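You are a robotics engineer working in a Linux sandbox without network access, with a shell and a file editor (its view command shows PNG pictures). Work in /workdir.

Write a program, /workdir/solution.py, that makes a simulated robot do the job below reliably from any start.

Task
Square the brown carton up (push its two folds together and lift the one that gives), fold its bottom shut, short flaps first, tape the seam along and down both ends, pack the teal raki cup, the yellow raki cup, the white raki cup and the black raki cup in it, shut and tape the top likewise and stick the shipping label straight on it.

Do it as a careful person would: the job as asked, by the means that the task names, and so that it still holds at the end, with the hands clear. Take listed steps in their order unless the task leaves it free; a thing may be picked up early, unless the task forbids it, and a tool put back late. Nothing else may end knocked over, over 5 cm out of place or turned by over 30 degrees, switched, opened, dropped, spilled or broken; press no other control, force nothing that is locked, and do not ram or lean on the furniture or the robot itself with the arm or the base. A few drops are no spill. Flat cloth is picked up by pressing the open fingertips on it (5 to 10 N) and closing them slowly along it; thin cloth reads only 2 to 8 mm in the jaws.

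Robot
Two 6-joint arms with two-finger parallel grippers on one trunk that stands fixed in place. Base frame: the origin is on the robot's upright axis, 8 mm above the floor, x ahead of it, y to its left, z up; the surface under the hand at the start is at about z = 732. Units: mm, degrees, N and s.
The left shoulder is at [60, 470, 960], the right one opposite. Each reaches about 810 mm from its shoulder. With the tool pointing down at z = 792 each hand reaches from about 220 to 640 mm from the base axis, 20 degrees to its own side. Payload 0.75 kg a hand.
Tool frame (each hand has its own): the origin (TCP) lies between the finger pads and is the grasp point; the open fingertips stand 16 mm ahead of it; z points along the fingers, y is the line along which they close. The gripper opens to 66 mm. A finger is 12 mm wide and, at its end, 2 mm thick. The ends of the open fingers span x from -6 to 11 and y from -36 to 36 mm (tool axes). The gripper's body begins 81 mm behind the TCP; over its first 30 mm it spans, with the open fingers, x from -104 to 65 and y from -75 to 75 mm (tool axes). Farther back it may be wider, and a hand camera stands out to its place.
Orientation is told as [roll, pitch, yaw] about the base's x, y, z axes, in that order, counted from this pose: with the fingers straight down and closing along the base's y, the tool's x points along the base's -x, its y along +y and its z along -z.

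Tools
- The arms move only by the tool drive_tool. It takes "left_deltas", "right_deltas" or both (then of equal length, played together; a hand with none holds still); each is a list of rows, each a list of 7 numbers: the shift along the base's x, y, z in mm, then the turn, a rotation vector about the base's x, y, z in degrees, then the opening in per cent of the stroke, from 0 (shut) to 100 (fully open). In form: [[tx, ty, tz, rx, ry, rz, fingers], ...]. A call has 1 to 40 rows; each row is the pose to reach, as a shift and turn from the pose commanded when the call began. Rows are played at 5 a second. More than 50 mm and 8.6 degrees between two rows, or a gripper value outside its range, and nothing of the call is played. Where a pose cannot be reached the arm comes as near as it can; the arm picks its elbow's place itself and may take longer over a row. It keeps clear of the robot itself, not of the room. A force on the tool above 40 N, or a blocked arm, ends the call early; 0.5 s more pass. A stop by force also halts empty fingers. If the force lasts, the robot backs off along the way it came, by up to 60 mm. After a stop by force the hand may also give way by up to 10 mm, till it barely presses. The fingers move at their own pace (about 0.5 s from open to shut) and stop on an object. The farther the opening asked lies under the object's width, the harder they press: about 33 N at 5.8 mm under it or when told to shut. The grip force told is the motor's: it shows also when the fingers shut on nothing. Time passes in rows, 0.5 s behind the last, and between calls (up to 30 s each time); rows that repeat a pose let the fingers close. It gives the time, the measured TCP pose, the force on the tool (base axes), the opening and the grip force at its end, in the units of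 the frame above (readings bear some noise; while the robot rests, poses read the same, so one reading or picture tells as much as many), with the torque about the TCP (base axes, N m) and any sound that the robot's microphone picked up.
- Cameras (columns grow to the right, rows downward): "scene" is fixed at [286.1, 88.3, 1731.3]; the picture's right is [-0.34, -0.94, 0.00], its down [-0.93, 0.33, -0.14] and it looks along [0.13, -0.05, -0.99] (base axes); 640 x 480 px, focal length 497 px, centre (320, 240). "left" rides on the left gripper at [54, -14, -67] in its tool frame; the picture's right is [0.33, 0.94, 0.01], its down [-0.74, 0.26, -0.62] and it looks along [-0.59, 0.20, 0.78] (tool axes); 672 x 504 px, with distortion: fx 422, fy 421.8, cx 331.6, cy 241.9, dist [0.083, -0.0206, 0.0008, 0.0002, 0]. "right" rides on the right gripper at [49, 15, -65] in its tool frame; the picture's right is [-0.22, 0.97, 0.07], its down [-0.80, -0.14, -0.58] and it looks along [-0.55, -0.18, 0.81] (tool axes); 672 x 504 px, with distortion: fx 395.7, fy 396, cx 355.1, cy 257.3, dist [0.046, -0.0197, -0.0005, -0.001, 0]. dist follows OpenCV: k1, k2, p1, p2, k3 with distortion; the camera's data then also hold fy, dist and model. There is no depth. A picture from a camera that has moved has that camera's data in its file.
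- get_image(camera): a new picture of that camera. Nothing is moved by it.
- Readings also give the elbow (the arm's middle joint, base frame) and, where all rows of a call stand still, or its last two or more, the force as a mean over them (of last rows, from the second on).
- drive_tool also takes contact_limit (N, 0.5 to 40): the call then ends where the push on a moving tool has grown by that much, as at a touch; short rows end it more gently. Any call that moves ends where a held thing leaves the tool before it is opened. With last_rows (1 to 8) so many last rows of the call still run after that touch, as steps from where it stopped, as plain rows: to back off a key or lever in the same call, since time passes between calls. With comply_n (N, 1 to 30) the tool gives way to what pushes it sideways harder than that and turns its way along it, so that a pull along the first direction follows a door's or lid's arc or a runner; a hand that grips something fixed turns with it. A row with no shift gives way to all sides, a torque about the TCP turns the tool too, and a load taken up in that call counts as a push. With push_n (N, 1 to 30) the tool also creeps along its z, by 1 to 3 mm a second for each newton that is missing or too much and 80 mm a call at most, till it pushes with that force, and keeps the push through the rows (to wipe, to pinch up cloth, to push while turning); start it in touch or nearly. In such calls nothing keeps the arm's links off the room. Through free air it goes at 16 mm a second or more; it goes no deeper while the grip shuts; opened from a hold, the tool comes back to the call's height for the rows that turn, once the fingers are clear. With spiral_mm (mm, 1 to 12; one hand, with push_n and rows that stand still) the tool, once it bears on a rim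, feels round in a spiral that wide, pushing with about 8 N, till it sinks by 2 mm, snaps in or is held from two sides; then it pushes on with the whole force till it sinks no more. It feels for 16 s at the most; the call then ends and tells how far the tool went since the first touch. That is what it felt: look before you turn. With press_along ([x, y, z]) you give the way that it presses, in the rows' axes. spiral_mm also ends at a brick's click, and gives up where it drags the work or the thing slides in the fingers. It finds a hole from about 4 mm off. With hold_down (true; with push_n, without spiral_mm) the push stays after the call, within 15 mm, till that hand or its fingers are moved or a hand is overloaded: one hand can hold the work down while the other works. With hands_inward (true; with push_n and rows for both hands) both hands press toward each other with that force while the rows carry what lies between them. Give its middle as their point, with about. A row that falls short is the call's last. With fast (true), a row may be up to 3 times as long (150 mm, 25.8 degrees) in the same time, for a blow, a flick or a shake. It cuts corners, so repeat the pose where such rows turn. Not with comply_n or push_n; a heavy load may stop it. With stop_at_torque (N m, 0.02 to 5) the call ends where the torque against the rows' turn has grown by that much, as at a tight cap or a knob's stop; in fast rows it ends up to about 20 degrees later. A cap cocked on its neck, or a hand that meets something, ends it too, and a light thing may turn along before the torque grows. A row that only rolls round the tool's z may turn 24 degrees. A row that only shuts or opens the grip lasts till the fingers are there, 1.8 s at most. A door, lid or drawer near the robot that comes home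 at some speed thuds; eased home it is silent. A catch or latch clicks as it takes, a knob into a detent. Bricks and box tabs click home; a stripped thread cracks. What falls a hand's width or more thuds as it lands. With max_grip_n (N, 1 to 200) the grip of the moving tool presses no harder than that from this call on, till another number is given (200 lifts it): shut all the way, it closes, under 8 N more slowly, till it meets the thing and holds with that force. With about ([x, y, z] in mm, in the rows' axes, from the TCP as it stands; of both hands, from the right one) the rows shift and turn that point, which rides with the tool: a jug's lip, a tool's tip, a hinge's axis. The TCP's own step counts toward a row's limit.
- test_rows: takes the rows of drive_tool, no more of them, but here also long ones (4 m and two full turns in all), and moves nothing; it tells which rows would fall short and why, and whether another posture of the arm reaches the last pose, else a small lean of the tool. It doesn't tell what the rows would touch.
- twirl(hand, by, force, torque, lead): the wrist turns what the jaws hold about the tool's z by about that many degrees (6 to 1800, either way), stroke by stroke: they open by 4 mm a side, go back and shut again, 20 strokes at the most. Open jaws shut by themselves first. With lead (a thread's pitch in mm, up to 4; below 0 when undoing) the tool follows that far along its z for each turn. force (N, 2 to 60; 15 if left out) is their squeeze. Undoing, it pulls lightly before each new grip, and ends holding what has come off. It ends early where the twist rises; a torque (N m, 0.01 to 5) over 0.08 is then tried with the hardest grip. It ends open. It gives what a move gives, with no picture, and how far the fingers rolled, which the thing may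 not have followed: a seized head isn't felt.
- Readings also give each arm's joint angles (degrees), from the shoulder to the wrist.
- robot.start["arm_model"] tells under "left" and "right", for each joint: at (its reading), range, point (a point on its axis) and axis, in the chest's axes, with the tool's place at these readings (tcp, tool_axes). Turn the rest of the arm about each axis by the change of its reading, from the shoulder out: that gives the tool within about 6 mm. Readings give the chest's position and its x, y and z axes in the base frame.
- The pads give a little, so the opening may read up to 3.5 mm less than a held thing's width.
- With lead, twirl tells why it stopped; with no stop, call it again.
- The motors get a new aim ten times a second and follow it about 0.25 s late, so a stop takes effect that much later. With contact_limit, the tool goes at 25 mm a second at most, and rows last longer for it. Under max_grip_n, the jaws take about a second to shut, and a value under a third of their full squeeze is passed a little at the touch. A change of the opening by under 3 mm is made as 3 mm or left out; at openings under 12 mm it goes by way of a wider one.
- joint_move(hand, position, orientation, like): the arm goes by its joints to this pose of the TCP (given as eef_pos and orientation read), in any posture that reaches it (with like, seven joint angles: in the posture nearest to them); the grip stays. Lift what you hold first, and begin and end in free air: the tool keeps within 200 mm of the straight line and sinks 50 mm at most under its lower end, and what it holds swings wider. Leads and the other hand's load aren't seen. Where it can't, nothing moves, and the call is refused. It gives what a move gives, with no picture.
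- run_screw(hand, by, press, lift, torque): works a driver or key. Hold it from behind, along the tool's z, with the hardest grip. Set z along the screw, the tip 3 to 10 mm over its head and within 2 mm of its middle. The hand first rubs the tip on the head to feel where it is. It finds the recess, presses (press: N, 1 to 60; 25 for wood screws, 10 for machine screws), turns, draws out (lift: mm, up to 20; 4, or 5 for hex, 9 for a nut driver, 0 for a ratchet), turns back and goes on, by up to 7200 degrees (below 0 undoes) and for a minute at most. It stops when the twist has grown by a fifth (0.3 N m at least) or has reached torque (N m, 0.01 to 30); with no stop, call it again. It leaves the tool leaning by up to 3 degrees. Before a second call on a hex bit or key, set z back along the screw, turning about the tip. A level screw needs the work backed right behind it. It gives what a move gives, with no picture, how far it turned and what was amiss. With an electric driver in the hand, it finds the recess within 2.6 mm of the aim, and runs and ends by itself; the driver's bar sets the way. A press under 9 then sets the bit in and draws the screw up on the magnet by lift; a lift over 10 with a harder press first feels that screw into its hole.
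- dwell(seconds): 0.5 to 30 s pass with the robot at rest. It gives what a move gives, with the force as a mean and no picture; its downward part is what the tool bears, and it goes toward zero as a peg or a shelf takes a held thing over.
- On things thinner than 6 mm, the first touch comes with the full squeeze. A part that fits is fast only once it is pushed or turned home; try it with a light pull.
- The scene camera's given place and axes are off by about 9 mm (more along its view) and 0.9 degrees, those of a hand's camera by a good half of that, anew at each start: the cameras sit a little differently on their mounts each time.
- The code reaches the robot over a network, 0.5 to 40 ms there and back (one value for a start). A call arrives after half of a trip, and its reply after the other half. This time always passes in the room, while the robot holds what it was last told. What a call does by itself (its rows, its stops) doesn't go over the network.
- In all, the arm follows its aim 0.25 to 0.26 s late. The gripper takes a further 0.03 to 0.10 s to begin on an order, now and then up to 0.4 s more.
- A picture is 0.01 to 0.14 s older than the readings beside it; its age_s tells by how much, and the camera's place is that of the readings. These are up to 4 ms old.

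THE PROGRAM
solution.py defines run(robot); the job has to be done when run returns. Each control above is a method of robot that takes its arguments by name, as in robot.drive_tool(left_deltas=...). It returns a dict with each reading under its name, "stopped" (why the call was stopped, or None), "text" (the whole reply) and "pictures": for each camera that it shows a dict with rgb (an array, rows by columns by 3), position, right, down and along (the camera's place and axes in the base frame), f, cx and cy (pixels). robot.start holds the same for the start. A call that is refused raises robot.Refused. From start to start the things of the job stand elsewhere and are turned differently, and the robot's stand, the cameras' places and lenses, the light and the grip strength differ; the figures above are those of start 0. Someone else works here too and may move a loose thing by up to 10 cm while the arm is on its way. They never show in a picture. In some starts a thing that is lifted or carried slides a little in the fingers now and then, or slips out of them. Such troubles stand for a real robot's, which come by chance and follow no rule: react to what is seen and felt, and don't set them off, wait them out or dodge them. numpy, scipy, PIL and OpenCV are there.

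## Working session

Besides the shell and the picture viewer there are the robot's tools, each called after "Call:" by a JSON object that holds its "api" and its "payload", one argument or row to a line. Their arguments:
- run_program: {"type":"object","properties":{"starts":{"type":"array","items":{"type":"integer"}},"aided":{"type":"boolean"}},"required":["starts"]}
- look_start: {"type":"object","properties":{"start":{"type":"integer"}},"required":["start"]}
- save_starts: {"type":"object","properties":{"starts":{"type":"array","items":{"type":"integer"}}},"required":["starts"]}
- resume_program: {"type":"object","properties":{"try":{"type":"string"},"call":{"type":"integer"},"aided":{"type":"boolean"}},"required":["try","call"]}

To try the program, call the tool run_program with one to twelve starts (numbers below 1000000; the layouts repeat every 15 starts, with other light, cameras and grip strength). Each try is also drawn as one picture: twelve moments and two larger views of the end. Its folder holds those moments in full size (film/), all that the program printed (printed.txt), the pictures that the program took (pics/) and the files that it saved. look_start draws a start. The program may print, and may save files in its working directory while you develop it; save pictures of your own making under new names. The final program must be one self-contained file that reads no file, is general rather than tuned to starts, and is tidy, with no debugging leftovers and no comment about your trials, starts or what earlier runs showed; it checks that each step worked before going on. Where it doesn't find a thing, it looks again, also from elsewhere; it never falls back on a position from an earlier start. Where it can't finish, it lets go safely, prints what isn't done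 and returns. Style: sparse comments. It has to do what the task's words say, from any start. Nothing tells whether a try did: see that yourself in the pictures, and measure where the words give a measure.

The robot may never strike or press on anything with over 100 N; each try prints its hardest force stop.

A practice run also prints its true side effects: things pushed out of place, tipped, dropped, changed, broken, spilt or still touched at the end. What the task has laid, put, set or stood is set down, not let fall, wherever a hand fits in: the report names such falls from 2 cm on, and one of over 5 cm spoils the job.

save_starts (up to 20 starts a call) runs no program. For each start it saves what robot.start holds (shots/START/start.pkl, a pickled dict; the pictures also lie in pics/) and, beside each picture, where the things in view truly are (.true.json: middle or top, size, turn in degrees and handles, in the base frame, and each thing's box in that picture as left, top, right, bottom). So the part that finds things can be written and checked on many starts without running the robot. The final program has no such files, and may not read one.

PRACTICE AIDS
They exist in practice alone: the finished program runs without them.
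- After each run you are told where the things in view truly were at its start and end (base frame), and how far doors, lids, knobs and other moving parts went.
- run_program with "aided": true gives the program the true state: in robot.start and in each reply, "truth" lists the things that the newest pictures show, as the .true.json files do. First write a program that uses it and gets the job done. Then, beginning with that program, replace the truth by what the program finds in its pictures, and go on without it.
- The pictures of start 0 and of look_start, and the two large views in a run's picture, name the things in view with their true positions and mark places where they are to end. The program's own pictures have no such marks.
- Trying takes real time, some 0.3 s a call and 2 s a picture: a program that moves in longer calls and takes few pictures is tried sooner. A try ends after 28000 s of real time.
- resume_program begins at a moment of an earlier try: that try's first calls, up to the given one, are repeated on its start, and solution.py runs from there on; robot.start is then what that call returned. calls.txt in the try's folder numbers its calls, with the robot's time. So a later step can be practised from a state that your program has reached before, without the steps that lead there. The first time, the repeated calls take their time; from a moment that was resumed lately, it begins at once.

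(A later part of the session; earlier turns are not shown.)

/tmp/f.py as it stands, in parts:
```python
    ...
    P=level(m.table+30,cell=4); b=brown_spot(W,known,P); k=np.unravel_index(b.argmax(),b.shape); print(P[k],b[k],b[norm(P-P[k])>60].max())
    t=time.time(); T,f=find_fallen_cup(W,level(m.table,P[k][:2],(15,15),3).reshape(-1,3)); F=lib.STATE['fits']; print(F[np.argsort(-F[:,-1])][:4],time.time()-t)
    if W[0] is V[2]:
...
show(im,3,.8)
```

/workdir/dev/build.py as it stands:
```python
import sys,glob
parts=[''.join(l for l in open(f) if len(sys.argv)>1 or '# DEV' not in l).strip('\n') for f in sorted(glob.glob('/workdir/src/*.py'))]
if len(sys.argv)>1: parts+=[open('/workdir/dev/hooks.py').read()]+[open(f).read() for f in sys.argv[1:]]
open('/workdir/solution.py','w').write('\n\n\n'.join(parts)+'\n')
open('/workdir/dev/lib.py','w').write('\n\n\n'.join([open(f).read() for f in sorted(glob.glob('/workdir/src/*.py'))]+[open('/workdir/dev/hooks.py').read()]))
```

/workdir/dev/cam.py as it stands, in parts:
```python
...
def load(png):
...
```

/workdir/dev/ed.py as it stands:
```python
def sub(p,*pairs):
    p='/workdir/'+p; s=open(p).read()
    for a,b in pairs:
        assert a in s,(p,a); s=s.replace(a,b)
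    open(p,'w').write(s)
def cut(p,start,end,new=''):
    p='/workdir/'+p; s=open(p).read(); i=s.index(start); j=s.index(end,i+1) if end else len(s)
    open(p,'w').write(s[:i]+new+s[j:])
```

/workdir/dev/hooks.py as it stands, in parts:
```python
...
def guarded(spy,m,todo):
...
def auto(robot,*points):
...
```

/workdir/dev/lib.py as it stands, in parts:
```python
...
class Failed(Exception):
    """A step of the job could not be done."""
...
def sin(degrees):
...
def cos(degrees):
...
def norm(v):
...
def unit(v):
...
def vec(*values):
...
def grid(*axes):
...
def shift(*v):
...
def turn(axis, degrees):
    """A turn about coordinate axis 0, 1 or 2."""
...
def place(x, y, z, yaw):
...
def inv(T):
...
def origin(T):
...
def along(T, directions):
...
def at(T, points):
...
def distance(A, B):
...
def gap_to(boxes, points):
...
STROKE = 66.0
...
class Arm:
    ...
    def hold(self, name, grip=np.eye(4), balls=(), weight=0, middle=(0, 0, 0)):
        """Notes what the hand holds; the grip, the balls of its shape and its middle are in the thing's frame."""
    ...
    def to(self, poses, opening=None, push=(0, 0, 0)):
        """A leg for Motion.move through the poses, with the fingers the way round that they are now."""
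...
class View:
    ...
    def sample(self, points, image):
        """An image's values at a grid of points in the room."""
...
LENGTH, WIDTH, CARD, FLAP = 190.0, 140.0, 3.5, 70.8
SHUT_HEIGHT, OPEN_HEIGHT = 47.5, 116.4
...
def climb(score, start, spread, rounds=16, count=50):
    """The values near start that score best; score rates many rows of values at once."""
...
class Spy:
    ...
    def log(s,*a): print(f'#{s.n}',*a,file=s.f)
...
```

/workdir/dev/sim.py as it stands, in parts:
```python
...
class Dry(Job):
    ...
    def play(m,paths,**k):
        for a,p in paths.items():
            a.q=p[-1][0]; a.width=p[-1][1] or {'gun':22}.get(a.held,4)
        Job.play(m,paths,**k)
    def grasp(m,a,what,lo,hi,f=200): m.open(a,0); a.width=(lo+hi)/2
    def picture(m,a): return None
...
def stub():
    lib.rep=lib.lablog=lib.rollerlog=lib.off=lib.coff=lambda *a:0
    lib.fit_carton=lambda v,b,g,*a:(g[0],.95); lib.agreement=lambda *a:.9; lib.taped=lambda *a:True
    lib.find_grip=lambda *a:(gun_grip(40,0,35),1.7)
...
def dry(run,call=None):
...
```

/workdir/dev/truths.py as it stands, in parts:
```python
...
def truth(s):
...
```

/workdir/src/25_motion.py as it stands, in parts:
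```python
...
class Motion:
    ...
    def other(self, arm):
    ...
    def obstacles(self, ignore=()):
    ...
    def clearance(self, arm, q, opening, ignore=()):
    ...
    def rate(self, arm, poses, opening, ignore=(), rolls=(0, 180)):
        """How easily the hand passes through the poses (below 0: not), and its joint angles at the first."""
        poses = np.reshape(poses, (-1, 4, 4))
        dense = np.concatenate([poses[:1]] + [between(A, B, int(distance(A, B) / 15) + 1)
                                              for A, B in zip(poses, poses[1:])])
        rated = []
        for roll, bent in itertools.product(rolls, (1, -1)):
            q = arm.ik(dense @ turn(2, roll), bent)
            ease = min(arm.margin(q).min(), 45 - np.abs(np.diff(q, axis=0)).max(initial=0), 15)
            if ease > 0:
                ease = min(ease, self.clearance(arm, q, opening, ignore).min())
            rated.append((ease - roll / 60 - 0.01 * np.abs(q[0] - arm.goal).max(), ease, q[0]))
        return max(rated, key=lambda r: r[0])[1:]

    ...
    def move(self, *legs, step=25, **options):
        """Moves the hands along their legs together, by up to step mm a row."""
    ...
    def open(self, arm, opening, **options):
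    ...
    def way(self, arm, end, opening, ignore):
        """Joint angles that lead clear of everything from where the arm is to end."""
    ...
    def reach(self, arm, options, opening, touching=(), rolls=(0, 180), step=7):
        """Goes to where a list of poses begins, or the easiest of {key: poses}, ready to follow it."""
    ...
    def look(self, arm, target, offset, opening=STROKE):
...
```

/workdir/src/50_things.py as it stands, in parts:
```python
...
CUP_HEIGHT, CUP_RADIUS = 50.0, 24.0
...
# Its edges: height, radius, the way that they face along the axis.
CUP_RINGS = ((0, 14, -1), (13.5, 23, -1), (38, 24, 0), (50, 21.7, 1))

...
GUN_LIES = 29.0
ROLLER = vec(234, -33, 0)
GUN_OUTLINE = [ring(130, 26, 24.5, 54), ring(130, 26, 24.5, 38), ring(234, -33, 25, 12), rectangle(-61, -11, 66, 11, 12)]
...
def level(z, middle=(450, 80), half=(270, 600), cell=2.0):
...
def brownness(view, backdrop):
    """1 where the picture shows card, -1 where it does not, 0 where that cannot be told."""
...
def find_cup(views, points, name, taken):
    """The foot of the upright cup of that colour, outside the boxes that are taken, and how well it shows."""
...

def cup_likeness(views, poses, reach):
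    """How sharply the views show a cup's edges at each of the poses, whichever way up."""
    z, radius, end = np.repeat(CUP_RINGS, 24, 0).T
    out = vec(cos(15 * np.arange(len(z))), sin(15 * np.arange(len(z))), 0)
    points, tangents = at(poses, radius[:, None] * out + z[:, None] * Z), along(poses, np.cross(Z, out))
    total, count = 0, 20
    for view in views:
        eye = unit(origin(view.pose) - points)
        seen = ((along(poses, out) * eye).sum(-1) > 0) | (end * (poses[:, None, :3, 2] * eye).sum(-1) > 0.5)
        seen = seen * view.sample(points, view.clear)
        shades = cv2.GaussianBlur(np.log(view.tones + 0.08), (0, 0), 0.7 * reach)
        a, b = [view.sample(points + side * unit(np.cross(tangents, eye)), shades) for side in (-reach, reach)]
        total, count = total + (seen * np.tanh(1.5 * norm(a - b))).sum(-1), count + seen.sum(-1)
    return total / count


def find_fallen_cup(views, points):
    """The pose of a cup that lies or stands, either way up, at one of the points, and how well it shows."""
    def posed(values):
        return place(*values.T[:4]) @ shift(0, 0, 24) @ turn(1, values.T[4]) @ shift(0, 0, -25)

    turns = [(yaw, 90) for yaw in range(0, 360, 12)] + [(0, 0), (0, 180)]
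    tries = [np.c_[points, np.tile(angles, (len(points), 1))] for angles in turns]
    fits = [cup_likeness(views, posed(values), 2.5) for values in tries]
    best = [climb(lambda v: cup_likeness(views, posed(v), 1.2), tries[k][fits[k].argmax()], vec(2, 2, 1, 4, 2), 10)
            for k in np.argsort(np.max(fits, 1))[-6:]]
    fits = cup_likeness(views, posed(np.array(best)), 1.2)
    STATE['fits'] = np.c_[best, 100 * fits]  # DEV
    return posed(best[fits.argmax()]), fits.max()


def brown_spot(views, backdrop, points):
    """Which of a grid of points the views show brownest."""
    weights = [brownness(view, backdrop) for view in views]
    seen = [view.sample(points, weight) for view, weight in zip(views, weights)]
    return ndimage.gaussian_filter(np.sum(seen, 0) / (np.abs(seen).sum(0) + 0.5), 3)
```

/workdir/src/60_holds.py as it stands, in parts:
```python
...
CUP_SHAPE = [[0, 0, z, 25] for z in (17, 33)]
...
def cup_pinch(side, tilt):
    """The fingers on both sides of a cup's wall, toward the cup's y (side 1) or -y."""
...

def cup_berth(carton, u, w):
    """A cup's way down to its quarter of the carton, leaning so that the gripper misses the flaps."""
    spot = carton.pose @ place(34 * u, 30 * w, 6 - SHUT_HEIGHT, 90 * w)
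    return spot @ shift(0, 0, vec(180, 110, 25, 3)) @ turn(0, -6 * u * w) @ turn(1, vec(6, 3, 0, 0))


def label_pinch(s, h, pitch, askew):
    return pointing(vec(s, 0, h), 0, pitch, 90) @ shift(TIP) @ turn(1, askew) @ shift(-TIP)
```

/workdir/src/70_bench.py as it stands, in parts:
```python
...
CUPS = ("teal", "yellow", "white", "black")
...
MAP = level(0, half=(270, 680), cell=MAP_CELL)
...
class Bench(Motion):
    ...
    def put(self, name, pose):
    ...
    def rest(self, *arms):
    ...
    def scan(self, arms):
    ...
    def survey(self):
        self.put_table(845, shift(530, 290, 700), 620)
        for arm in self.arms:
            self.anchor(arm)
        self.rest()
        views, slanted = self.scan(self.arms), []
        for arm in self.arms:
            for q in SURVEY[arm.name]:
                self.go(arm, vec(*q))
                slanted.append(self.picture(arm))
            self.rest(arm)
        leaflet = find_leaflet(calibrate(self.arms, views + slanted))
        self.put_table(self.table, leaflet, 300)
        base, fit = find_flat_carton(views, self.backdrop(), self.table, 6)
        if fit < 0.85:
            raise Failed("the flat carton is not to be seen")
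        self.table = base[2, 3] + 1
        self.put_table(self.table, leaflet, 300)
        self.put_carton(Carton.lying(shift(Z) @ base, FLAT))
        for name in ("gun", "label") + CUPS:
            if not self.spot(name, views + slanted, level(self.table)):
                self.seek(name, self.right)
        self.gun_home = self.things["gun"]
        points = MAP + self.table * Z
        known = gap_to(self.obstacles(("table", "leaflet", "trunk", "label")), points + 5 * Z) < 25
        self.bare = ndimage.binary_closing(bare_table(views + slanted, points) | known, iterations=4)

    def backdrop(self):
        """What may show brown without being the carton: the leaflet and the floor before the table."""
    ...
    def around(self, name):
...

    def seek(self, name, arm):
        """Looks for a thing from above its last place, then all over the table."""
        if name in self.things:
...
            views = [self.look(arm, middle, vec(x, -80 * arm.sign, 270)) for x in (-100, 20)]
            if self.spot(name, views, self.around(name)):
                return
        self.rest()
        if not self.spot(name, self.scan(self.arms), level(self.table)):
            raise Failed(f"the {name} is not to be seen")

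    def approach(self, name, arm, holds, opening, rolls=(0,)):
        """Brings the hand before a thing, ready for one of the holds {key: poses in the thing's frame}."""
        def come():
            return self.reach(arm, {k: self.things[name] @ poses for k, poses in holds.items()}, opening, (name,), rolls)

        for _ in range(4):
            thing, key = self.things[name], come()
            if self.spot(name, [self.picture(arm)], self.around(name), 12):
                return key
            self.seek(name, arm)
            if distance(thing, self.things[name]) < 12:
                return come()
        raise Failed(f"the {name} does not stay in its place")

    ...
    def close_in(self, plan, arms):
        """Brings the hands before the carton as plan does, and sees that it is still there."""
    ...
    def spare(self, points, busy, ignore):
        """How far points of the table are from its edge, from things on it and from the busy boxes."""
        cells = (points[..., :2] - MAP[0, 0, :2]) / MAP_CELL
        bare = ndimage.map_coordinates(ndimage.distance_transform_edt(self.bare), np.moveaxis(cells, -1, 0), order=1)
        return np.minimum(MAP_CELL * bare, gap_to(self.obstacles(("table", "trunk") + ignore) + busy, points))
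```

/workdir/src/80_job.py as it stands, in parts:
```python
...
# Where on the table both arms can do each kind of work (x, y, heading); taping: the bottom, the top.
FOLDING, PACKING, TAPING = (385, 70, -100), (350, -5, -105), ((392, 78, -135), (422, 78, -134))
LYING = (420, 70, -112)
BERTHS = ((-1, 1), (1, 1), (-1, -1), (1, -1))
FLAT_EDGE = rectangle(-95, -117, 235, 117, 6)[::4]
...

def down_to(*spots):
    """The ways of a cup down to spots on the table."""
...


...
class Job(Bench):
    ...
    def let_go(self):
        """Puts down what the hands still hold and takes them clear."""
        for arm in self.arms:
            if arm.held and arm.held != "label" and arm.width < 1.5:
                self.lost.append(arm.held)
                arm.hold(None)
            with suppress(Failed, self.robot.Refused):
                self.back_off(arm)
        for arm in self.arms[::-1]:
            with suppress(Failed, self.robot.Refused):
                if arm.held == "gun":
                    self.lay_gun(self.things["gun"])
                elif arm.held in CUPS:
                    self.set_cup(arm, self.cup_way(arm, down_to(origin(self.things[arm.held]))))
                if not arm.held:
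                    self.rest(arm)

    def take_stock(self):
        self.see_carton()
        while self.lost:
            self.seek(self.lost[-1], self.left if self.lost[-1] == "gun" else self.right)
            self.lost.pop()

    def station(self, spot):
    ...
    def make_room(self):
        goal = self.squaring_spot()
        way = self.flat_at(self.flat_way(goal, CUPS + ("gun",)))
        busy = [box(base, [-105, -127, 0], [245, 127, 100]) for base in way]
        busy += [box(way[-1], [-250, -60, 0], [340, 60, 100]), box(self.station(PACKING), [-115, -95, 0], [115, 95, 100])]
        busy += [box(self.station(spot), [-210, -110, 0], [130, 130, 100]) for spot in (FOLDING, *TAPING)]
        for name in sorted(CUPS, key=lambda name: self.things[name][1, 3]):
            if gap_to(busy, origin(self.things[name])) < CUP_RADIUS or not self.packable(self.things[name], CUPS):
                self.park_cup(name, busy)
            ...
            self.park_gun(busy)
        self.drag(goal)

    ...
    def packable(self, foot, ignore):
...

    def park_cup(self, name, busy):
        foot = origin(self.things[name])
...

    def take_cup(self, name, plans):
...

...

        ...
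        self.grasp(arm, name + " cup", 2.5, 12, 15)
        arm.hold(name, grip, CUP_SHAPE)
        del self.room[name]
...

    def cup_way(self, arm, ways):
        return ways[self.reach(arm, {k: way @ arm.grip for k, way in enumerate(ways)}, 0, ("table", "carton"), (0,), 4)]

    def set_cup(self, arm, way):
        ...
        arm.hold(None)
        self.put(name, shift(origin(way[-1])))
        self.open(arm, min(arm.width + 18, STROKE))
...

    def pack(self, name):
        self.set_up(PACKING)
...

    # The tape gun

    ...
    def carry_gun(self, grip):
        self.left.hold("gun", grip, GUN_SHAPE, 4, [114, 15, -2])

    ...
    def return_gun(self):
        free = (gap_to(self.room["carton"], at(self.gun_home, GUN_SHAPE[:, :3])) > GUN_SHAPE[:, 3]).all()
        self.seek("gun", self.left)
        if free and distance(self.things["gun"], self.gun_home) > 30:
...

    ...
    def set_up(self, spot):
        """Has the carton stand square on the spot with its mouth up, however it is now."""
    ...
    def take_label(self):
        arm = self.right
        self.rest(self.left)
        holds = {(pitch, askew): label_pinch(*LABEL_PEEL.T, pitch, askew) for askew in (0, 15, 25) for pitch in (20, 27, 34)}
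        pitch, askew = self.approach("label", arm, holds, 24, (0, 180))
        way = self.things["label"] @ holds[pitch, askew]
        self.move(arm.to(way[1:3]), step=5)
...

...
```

View /workdir/view/a.png

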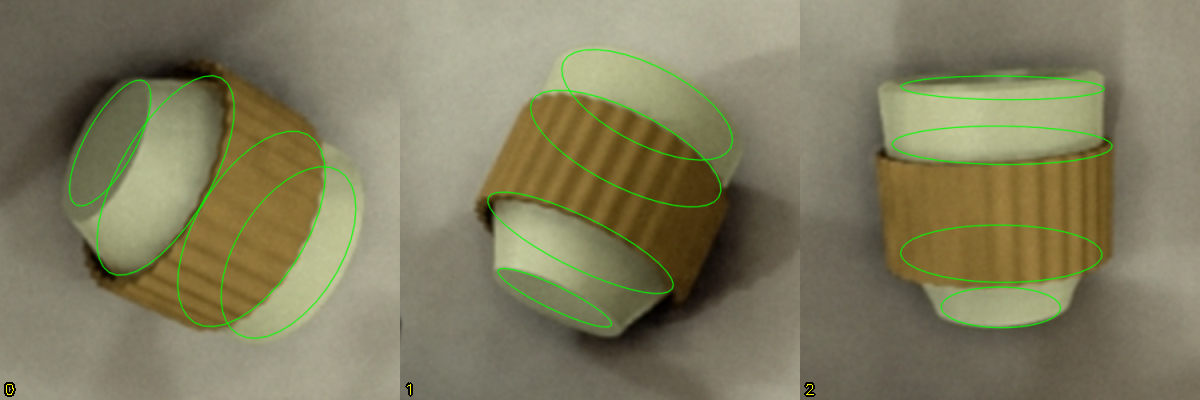

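```bash
cd /workdir && python - <<'E'
import sys; sys.path.insert(0,'/workdir/dev')
from ed import *
sub('src/50_things.py',("((0, 14, -1), (13.5, 23, -1), (38, 24, 0), (50, 21.7, 1))","((0, 15.5, -1), (13.5, 24, -1), (38, 24.5, 0), (50, 22.7, 1))"))
cut('src/50_things.py',"def cup_likeness",None,'''def cup_likeness(views, poses, reach):
    """How sharply the views show a cup's edges, and its brown sleeve between them, at each of the poses."""
    z, radius, end = np.repeat(CUP_RINGS, 24, 0).T
    out = vec(cos(15 * np.arange(len(z))), sin(15 * np.arange(len(z))), 0)
    points, tangents = at(poses, radius[:, None] * out + z[:, None] * Z), along(poses, np.cross(Z, out))
    sleeve = at(poses, 24 * out + (17 + 0.35 * z[:, None]) * Z)
    total, count = 0, 20
    for view in views:
        eye = unit(origin(view.pose) - points)
        side, face = (along(poses, out) * eye).sum(-1) > 0, end * (poses[:, None, :3, 2] * eye).sum(-1) > 0.5
        seen = (side | face) * view.sample(points, view.clear)
        shades = cv2.GaussianBlur(np.log(view.tones + 0.08), (0, 0), 0.7 * reach)
        a, b = [view.sample(points + step * unit(np.cross(tangents, eye)), shades) for step in (-reach, reach)]
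        not_brown = view.sample(sleeve, np.float32(view.tones[..., 0] < 1.5 * view.tones[..., 2]))
        total, count = total + (seen * (np.tanh(1.5 * norm(a - b)) - 0.5 * side * not_brown)).sum(-1), count + seen.sum(-1)
    return total / count


def tumbled(x, y, z, yaw, tilt):
    """A cup over a point of the table, its mouth tilted from up toward the yaw."""
    return place(x, y, z + CUP_RADIUS, yaw) @ turn(1, tilt) @ shift(0, 0, -CUP_HEIGHT / 2)


def find_fallen_cup(views, points):
    """The pose of a cup that lies or stands, either way up, at one of the points, and how well it shows."""
    turns = [(yaw, 90) for yaw in range(0, 360, 12)] + [(0, 0), (0, 180)]
    tries = [np.c_[points, np.tile(angles, (len(points), 1))] for angles in turns]
    fits = [cup_likeness(views, tumbled(*values.T), 2.5) for values in tries]
    best = np.array([climb(lambda v: cup_likeness(views, tumbled(*v.T), 1.2), tries[k][fits[k].argmax()], vec(2, 2, 0.5, 4, 1), 10)
                     for k in np.argsort(np.max(fits, 1))[-6:]])
    fits = cup_likeness(views, tumbled(*best.T), 1.2)
    STATE['fits'] = np.c_[best, 100 * fits]  # DEV
    x, y, _, yaw, tilt = best[fits.argmax()]
    return tumbled(x, y, points[0, 2], yaw, 90 * round(tilt / 90)), fits.max()


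def brown_spot(views, backdrop, points):
    """The one of a grid of points that the views agree most to be brown, and how much they do."""
    seen = [view.sample(points, brownness(view, backdrop)) for view in views]
    brown = ndimage.gaussian_filter(np.sum(seen, 0) / (np.abs(seen).sum(0) + 0.5), 3)
    return points[np.unravel_index(brown.argmax(), brown.shape)], brown.max()
''')
E
sed -i 's/b=brown_spot(W,known,P);.*/pk,b=brown_spot(W,known,P); print(pk,b)/; s/P\[k\]\[:2\]/pk[:2]/; /^show/d; s/\[:4\],time/[:6],time/' /tmp/f.py;  python dev/build.py exp/x.py; ./p < /tmp/f.py
```

```text
[ 632.  -104.   760.9] 0.38442406
[[ 628.3 -102.3  728.4   40.3   84.3   44.5]
 [ 626.9 -102.5  728.6   41.6   89.1   41.1]
 [ 627.8 -103.3  730.3   41.1   87.2   40.2]
 [ 632.2 -100.9  729.1  216.8  104.3   40.1]
 [ 630.4 -101.4  729.6  219.    97.8   36.7]
 [ 629.7 -101.   729.6  217.7   96.9   35.8]] 0.9233362674713135
[ 628.  -100.   760.9] 0.34582308
[[ 626.8 -101.3  724.2   41.4   91.3   42.2]
 [ 628.1 -102.3  726.4   35.8   86.8   39.1]
 [ 629.2 -100.9  726.1  220.7   93.7   39. ]
 [ 627.9 -101.5  725.7  220.3   89.1   38.9]
 [ 624.2 -104.3  727.5   34.9  100.1   32. ]
 [ 627.6 -103.5  725.7  -15.8  174.7   25.7]] 1.3016266822814941
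[636.  -96.  760.9] 0.39117005
[[ 622.3 -105.9  732.2   39.6   89.3   50.8]
 [ 623.8 -104.9  730.5   39.    89.5   50.5]
 [ 625.3 -104.1  730.6  219.4   90.5   46.3]
 [ 626.2 -103.7  729.7  218.6   90.1   46.3]
 [ 624.  -105.4  731.8  217.8   90.2   45.3]
 [ 620.8 -107.1  731.3   34.3   90.7   45.1]] 2.2115299701690674
[ 632.  -104.   760.9] 0.39990255
[[ 626.8 -101.9  724.8   41.3   90.5   44.5]
 [ 627.8 -103.6  725.    36.8   90.8   42.7]
 [ 629.2 -100.9  725.9  219.4   94.7   40.6]
 [ 628.9 -100.9  726.4  220.4   94.2   40.1]
 [ 625.8 -103.1  725.5   39.2   94.1   39.9]
 [ 628.3 -101.6  726.3  219.8   90.5   39. ]] 2.189945697784424
```

```bash
cd /workdir && python - <<'E'
import sys; sys.path.insert(0,'/workdir/dev')
from ed import *
sub('src/50_things.py',("def brown_spot(views, backdrop, points):","def brown_spot(views, backdrop, points, allowed):"),
("The one of a grid of points that","The allowed point of a grid that"),("ndimage.gaussian_filter(np.sum(seen, 0) / (np.abs(seen).sum(0) + 0.5), 3)","allowed * ndimage.gaussian_filter(np.sum(seen, 0) / (np.abs(seen).sum(0) + 0.5), 2)"))
B='src/70_bench.py'
cut(B,"    def seek(self","    def approach(self",'''    def nearest_arm(self, point):
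        return min(self.arms, key=lambda arm: norm(point - arm.shoulder) + 150 * (arm is self.left))

    def spot_fallen(self, name, views):
        """Likewise for a cup that is not upright, by its brown sleeve where the table was bare."""
        if name not in CUPS or self.bare is None:
            return False
        known = [(pose, half + 8) for pose, half in self.obstacles(("table", "trunk", "label", name))]
        point, brown = brown_spot(views, known + self.backdrop(), MAP + (self.table + 30) * Z, self.bare)
        self.robot.log('brown', point, round(brown, 2))  # DEV
        if brown < 0.1:
            return False
        arm = self.nearest_arm(point)
        views = [self.look(arm, point, vec(x, y * arm.sign, z)) for x, y, z in ((-120, 0, 170), (20, -120, 170), (20, 70, 200))]
        pose, fit = find_fallen_cup(views, level(self.table, point[:2], (18, 18), 3).reshape(-1, 3))
        self.robot.log('fallen', at(pose, [0, 0, 25]), pose[:3, 2], round(fit, 2), cuplog(self, name))  # DEV
        if fit > 0.27:
            self.put(name, pose)
        return fit > 0.27

    def spot_packed(self, name):
        """Notes where the cup is in the open carton, if a look into it shows it."""
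        pose, floor = self.carton.pose, self.table + 2 * CARD
        views = [self.look(arm, at(pose, [25 * arm.sign, 0, -20]), along(pose, [-25 * arm.sign, w, 280]))
                 for arm in self.arms for w in (-30, 30)]
        cup, fit = find_cup(views, level(floor, origin(pose)[:2], (130, 130)), name, [])
        if fit < 0.2:
            points = grid(np.arange(-70, 71, 4), np.arange(-44, 45, 4), [floor - pose[2, 3]]).reshape(-1, 3)
            cup, fit = find_fallen_cup(views, at(pose, points[self.elbow_room(points) > 44]))
        self.robot.log('inside', at(cup, [0, 0, 25]), cup[:3, 2], round(fit, 2), cuplog(self, name))  # DEV
        berth = at(inv(pose) @ cup, CUP_HEIGHT / 2 * Z)
        if fit > 0.2 and (np.abs(berth[:2]) < [LENGTH / 2, WIDTH / 2]).all():
            self.berths[name] = berth
        return name in self.berths

    def elbow_room(self, points):
        """How far points in the carton are from the middle of the nearest cup in it."""
        return np.min([norm(points[..., :2] - berth[:2]) for berth in (200 * X, *self.berths.values())], 0)

    def seek(self, name):
        """Looks for a thing from above its last place, then all over the table."""
        if name in self.things:
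            middle = at(self.things[name], [120, 10, 0] if name == "gun" else [0, 0, 20])
            arm = self.nearest_arm(middle)
            views = [self.look(arm, middle, vec(x, -80 * arm.sign, 270)) for x in (-100, 20)]
            if self.spot(name, views, self.around(name)) or self.spot_fallen(name, views):
                return
        self.rest()
        views = self.scan(self.arms)
        if not (self.spot(name, views, level(self.table)) or self.spot_fallen(name, views)):
            raise Failed(f"the {name} is not to be seen")

''')
sub(B,("self.seek(name, self.right)","self.seek(name)"),("self.seek(name, arm)","self.seek(name)"),
("""        views = [self.look(arm, at(pose, [25 * arm.sign, 0, -20]), along(pose, [-25 * arm.sign, w, 280]))
                 for arm in self.arms for w in (-30, 30)]
""","""        self.rest(self.left)
        views = [self.look(self.right, at(pose, [u, 0, -20]), along(pose, [30 - u, w, 280]))
                 for u, w in ((-40, -30), (40, 0), (0, 30))]
"""))
J='src/80_job.py'
sub(J,("""                self.lost.append(arm.held)
""","""                self.lost.append(arm.held)
                self.things[arm.held] = shift(*at(arm.pose, arm.load[1])[:2], self.table)
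"""),
("""            self.seek(self.lost[-1], self.left if self.lost[-1] == "gun" else self.right)
            self.lost.pop()
""","""            name = self.lost[-1]
            over_carton = self.carton.sealed and norm((self.things[name] - self.carton.pose)[:2, 3]) < 180
            if not (name in CUPS and over_carton and self.spot_packed(name)):
                self.seek(name)
            self.lost.pop()
"""),('self.seek("gun", self.left)','self.seek("gun")'),
('''def down_to(*spots):
    """The ways of a cup down to spots on the table."""
    return [place(*spot, yaw) @ shift(0, 0, vec(55, 12, 1)) for spot in spots for yaw in range(0, 360, 30)]
''','''def down_to(spots, tilt=0):
    """The ways of a cup down to spots on the table."""
    return [shift(0, 0, vec(56, 13, 2)) @ tumbled(*spot, yaw, tilt) for spot in spots for yaw in range(0, 360, 30)]


def cup_holds(cup, grip):
    """The ways of a hand down to that grip, in the cup's frame; a standing cup can be taken from any side."""
    up = cup[2, :3]
    return {yaw: shift(np.outer([60, 0], up)) @ turn(2, yaw) @ grip for yaw in range(0, 360, 20 if abs(up[2]) > 0.5 else 360)}
'''),("down_to(origin(self.things[arm.held]))","down_to(self.free_spots(arm.held, arm), tilt_of(self.things[arm.held]))"),
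("arm.hold(name, grip, CUP_SHAPE)","arm.hold(name, grip, CUP_SHAPE)"))
cut(J,"    def park_cup(self","    def cup_way(self",'''    def free_spots(self, name, arm, busy=(), count=2):
        """Spots near a cup where it is out of the way and can be taken again."""
        spots = level(self.table, (430, 80), (170, 540), 20).reshape(-1, 3)
        spots = spots[norm((spots - arm.shoulder)[:, :2]) < 600]
        worth = self.spare(spots + 25 * Z, busy, (name,)).clip(None, 60) - 0.08 * norm(spots - origin(self.things[name]))
        chosen = []
        for spot in spots[np.argsort(-worth)]:
            if all(norm(spot - other) > 15 * count for other in chosen) and self.packable(shift(spot), (name,)):
                chosen.append(spot)
                if len(chosen) == count:
                    break
        return chosen

    def park_cup(self, name, busy):
        self.right_cup(name)
        arm = self.nearest_arm(origin(self.things[name]))
        ways = down_to(self.free_spots(name, arm, busy))
        self.take_cup(name, [(arm, cup_pinch(1, tilt), ways) for tilt in (15, 25, 35)])
        self.set_cup(arm, self.cup_way(arm, ways))

    def right_cup(self, name):
        """Stands a fallen cup up, by a quarter turn at a time; one that points the wrong way is laid anew first."""
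        for _ in range(6):
            tilt = tilt_of(self.things[name])
            if tilt == 0:
                return
            arm = self.nearest_arm(origin(self.things[name]))
            spots = self.free_spots(name, arm, count=5)
            plans = [(arm, grip, down_to(spots)) for grip in CUP_RIGHTING]
            if tilt == 180 or max(self.cup_ease(name, *plan) for plan in plans) < 3:
                ways = [way for way in down_to(spots, 90)
                        if any(self.rate(arm, way @ grip, STROKE, (name, "arm"), (0,))[0] > 6 for grip in CUP_RIGHTING)]
                slants = (135,) if tilt == 180 else (90, 110, 70, 125)
                plans = [(arm, cup_clasp(slant, roll), ways) for slant in slants for roll in (0, 180)]
            _, ways = self.take_cup(name, plans, STROKE)
            self.set_cup(arm, self.cup_way(arm, ways))
            self.seek(name)
        raise Failed(f"the {name} cup does not stand up")

    def cup_ease(self, name, arm, grip, ways, opening=STROKE):
        picks = [self.things[name] @ poses for poses in cup_holds(self.things[name], grip).values()]
        return min(8, *(max([self.rate(arm, poses, opening, (name, "arm"), (0,))[0] for poses in choices], default=-99)
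                        for choices in (picks, [way @ grip for way in ways])))

    def take_cup(self, name, plans, opening=30):
        """Lifts a cup by the easiest of the plans (arm, grip, ways down to its new place); returns its arm and ways."""
        arm, grip, ways = max(plans, key=lambda plan: self.cup_ease(name, *plan, opening))
        self.rest(self.other(arm))
        yaw = self.approach(name, arm, cup_holds(self.things[name], grip), opening)
        pose = self.things[name] @ turn(2, yaw) @ grip
        self.move(arm.to([shift(0, 0, 30) @ pose, pose]), step=6)
        self.grasp(arm, name + " cup", opening - 28, opening - 10, 22)
        arm.hold(name, grip, CUP_SHAPE)
        del self.room[name]
        self.move(arm.to(shift(0, 0, 40) @ pose), step=8)
        return arm, ways

''')
cut(J,"    def pack(self","    # The tape gun",'''    def berth(self, u, w):
        """The roomiest place for a cup in one quarter of the carton."""
        places = grid(u * np.arange(22, 41, 3), w * np.arange(21, 37, 3)).reshape(-1, 2)
        return max(places, key=lambda place: min(self.elbow_room(place), 58) - 0.1 * norm(place - [34 * u, 30 * w]))

    def pack(self, name):
        self.set_up(PACKING)
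        if name in self.berths:
            return
        self.right_cup(name)
        berth = max((self.berth(*quarter) for quarter in QUARTERS), key=lambda berth: min(self.elbow_room(berth), 55))
        grip = cup_pinch(np.sign(berth.prod()), 15)
        arm, _ = self.take_cup(name, [(arm, grip, [cup_berth(self.carton, berth)]) for arm in self.arms[::-1]])
        self.set_cup(arm, self.close_in(lambda carton: self.cup_way(arm, [cup_berth(carton, berth)]), [arm]))
        seen = self.spot(name, [self.picture(arm)], level(self.table + 2 * CARD, origin(self.things[name])[:2], (60, 60)), 15)
        del self.room[name]
        self.robot.log('packed', berth, cuplog(self, name, self.carton.pose))  # DEV
        if seen:
            self.berths[name] = at(inv(self.carton.pose), origin(self.things[name]))
        elif not self.spot_packed(name):
            self.lost.append(name)
            raise Failed(f"the {name} cup is not in the carton")

''')
sub(J,("BERTHS =","QUARTERS ="),("self.put(name, shift(origin(way[-1])))","self.put(name, way[-1] if tilt_of(way[-1]) else shift(origin(way[-1])))"),
('self.reach(arm, {k: way @ arm.grip for k, way in enumerate(ways)}, 0,','self.reach(arm, {k: way @ arm.grip for k, way in enumerate(ways)}, 0,'),
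("            if gap_to(busy, origin(self.things[name])) < CUP_RADIUS or not self.packable(self.things[name], CUPS):","            cup = self.things[name]\n            if tilt_of(cup) or gap_to(busy, origin(cup)) < CUP_RADIUS or not self.packable(cup, CUPS):"),
("(422, 78, -134)","(417, 78, -134)"))
sub(B,("+ ignore) + busy, points)","+ ignore) + list(busy), points)"),
("at(self.things[name], [120, 10, 0] if name == \"gun\" else [0, 0, 20])","at(self.things[name], GUN_MIDDLE if name == \"gun\" else 20 * Z)"))
sub(J,("self.things[arm.held] = shift(*at(arm.pose, arm.load[1])[:2], self.table)","self.things[arm.held] = shift(*origin(arm.pose)[:2], self.table)"),("4, [114, 15, -2])","4, GUN_MIDDLE)"))
sub('src/50_things.py',("ROLLER = vec(234, -33, 0)","GUN_MIDDLE, ROLLER = vec(114, 15, -2), vec(234, -33, 0)"),("def find_fallen_cup(","def tilt_of(cup):\n    return 90 - 90 * round(cup[2, 2])\n\n\ndef find_fallen_cup("))
cut('src/60_holds.py',"def cup_berth","def label_pinch",'''def cup_clasp(slant, roll):
    """The fingers round a cup's sleeve, slanting from its mouth (0) toward its foot (180)."""
    return shift(0, 0, 27) @ turn(1, 180 - slant) @ turn(2, roll)


CUP_RIGHTING = [cup_clasp(43, 0), cup_clasp(48, 180)]


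def cup_berth(carton, berth):
    """A cup's way down to its place in the carton, leaning so that the gripper misses the flaps."""
    u, w = np.sign(berth)
    spot = carton.pose @ place(*berth, 6 - SHUT_HEIGHT, 90 * w)
    return spot @ shift(0, 0, vec(180, 110, 25, 3)) @ turn(0, -6 * u * w) @ turn(1, vec(6, 3, 0, 0))


''')
sub('src/25_motion.py',("self.clearance(arm, q, opening, ignore).min())\n            rated","self.clearance(arm, q, arm.width if arm.held else opening, ignore).min())\n            rated"))
open('/workdir/dev/hooks.py','a').write('''def cuplog(m,name,T=np.eye(4)):
    t=m.robot.truth.get(name+' raki cup'); return t and f"true {at(inv(T)@STATE['g'],t['centre']).round()} {t['tilt']} {t['yaw']}"
''')
sub('dev/sim.py',("lib.rep=","lib.cuplog=lib.rep="),("p[-1][1] or {'gun':22}.get(a.held,4)","p[-1][1] or (a.width if a.held else 4)"))
E
cat > exp/x.py <<'E'
def run(robot):
    spy,m=auto(robot,('093_start32',789))
    m.things['white']=shift(594,-138,m.table); m.things['black']=shift(380,-180,m.table); m.lost[:]=['white','black']; m.berths={'teal':vec(-34,30,0),'yellow':vec(34,30,0)}
    def drop():
        R=m.right; m.right_cup('black'); b=vec(34,-30)
        arm,_=m.take_cup('black',[(R,cup_pinch(-1,15),[cup_berth(m.carton,b)])]); way=m.cup_way(arm,[cup_berth(m.carton,b)])
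        m.move(arm.to(shift(along(m.carton.pose,[-20,0,0]))@way[0]@shift(0,0,25)@turn(0,-30)@shift(0,0,-25)@arm.grip)); m.open(arm,40); arm.hold(None)
        m.spot_packed('black'); m.spot_packed('white')
    guarded(spy,m,[('stock',m.take_stock),('drop',drop),('white',m.pack,'white')])
E
python dev/build.py exp/x.py; ./p <<'E'
from sim import *
for P in ((628,-101,38,90),(388,-207,14,90),(388,-207,194,90),(450,-330,0,180),(520,250,100,90),(280,-300,-90,90),(560,60,180,90)):
    m=dry('093*',789); m.lost=[]; m.berths={}; m.put('white',tumbled(*P[:2],m.table,*P[2:])); m.robot.loud=False; _p=m.put
    m.put=lambda n,T:(distance(T,m.things[n])>1 and print('  ->',origin(T).round(),T[:3,2]),_p(n,T)); t=time.time()
    guarded(m.robot,m,[('w',m.pack,'white')]); print(P,m.robot.n,round(time.time()-t))
E
```

```text
/workdir/dev/lib.py:1366: UserWarning: Gimbal lock detected. Setting third angle to zero since it is not possible to uniquely determine all angles.
  if self.spot(name, [self.picture(arm)], self.around(name), 12):
/workdir/dev/lib.py:1352: UserWarning: Gimbal lock detected. Setting third angle to zero since it is not possible to uniquely determine all angles.
  if self.spot(name, views, self.around(name)) or self.spot_fallen(name, views):
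  NO right {0: ' -8lab1 '}
   1 RETRY the right hand has no room to work ['pack1640', 'right_cup1594', 'take_cup1608', 'approach1365', 'come1362', 'reach490', 'choose28', 'choose390']
  NO right {0: ' -8lab1 '}
   8 RETRY the right hand has no room to work ['pack1640', 'right_cup1594', 'take_cup1608', 'approach1365', 'come1362', 'reach490', 'choose28', 'choose390']
  NO right {0: ' -8lab1 '}
   15 RETRY the right hand has no room to work ['pack1640', 'right_cup1594', 'take_cup1608', 'approach1365', 'come1362', 'reach490', 'choose28', 'choose390']
  NO right {0: ' -8lab1 '}
   22 RETRY the right hand has no room to work ['pack1640', 'right_cup1594', 'take_cup1608', 'approach1365', 'come1362', 'reach490', 'choose28', 'choose390']
   24 FAILED the right hand has no room to work
(628, -101, 38, 90) 24 5
  -> [ 300. -135.  757.] [-0. -1.  0.]
  tight right take_cup/approach/come 0   3tab1 
  -> [ 300. -160.  732.] [0. 0. 1.]
  -> [391.  20. 740.] [0. 0. 1.]
(388, -207, 14, 90) 35 4
  -> [ 420. -300.  732.] [0. 0. 1.]
  -> [391.  20. 740.] [0. 0. 1.]
(388, -207, 194, 90) 22 2
  -> [ 435. -320.  757.] [1. 0. 0.]
  tight right take_cup/approach/come 0   3tab1 
  -> [ 440. -300.  732.] [0. 0. 1.]
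  -> [391.  20. 740.] [0. 0. 1.]
(450, -330, 0, 180) 35 3
  -> [520. 220. 732.] [0. 0. 1.]
  -> [391.  20. 740.] [0. 0. 1.]
(520, 250, 100, 90) 22 1
  tight right take_cup/approach/come 0   2tru1 
  -> [ 258. -268.  757.] [ 0.9 -0.5  0. ]
  tight right take_cup/approach/come 0   3tab1 
  -> [ 260. -260.  732.] [0. 0. 1.]
  -> [391.  20. 740.] [0. 0. 1.]
(280, -300, -90, 90) 36 3
  NO right {0: ' -8car1 '}
   1 RETRY the right hand has no room to work ['pack1640', 'right_cup1594', 'take_cup1608', 'approach1365', 'come1362', 'reach490', 'choose28', 'choose390']
  NO right {0: ' -8car1 '}
   8 RETRY the right hand has no room to work ['pack1640', 'right_cup1594', 'take_cup1608', 'approach1365', 'come1362', 'reach490', 'choose28', 'choose390']
  NO right {0: ' -8car1 '}
   15 RETRY the right hand has no room to work ['pack1640', 'right_cup1594', 'take_cup1608', 'approach1365', 'come1362', 'reach490', 'choose28', 'choose390']
  NO right {0: ' -8car1 '}
   22 RETRY the right hand has no room to work ['pack1640', 'right_cup1594', 'take_cup1608', 'approach1365', 'come1362', 'reach490', 'choose28', 'choose390']
   24 FAILED the right hand has no room to work
(560, 60, 180, 90) 24 5
```

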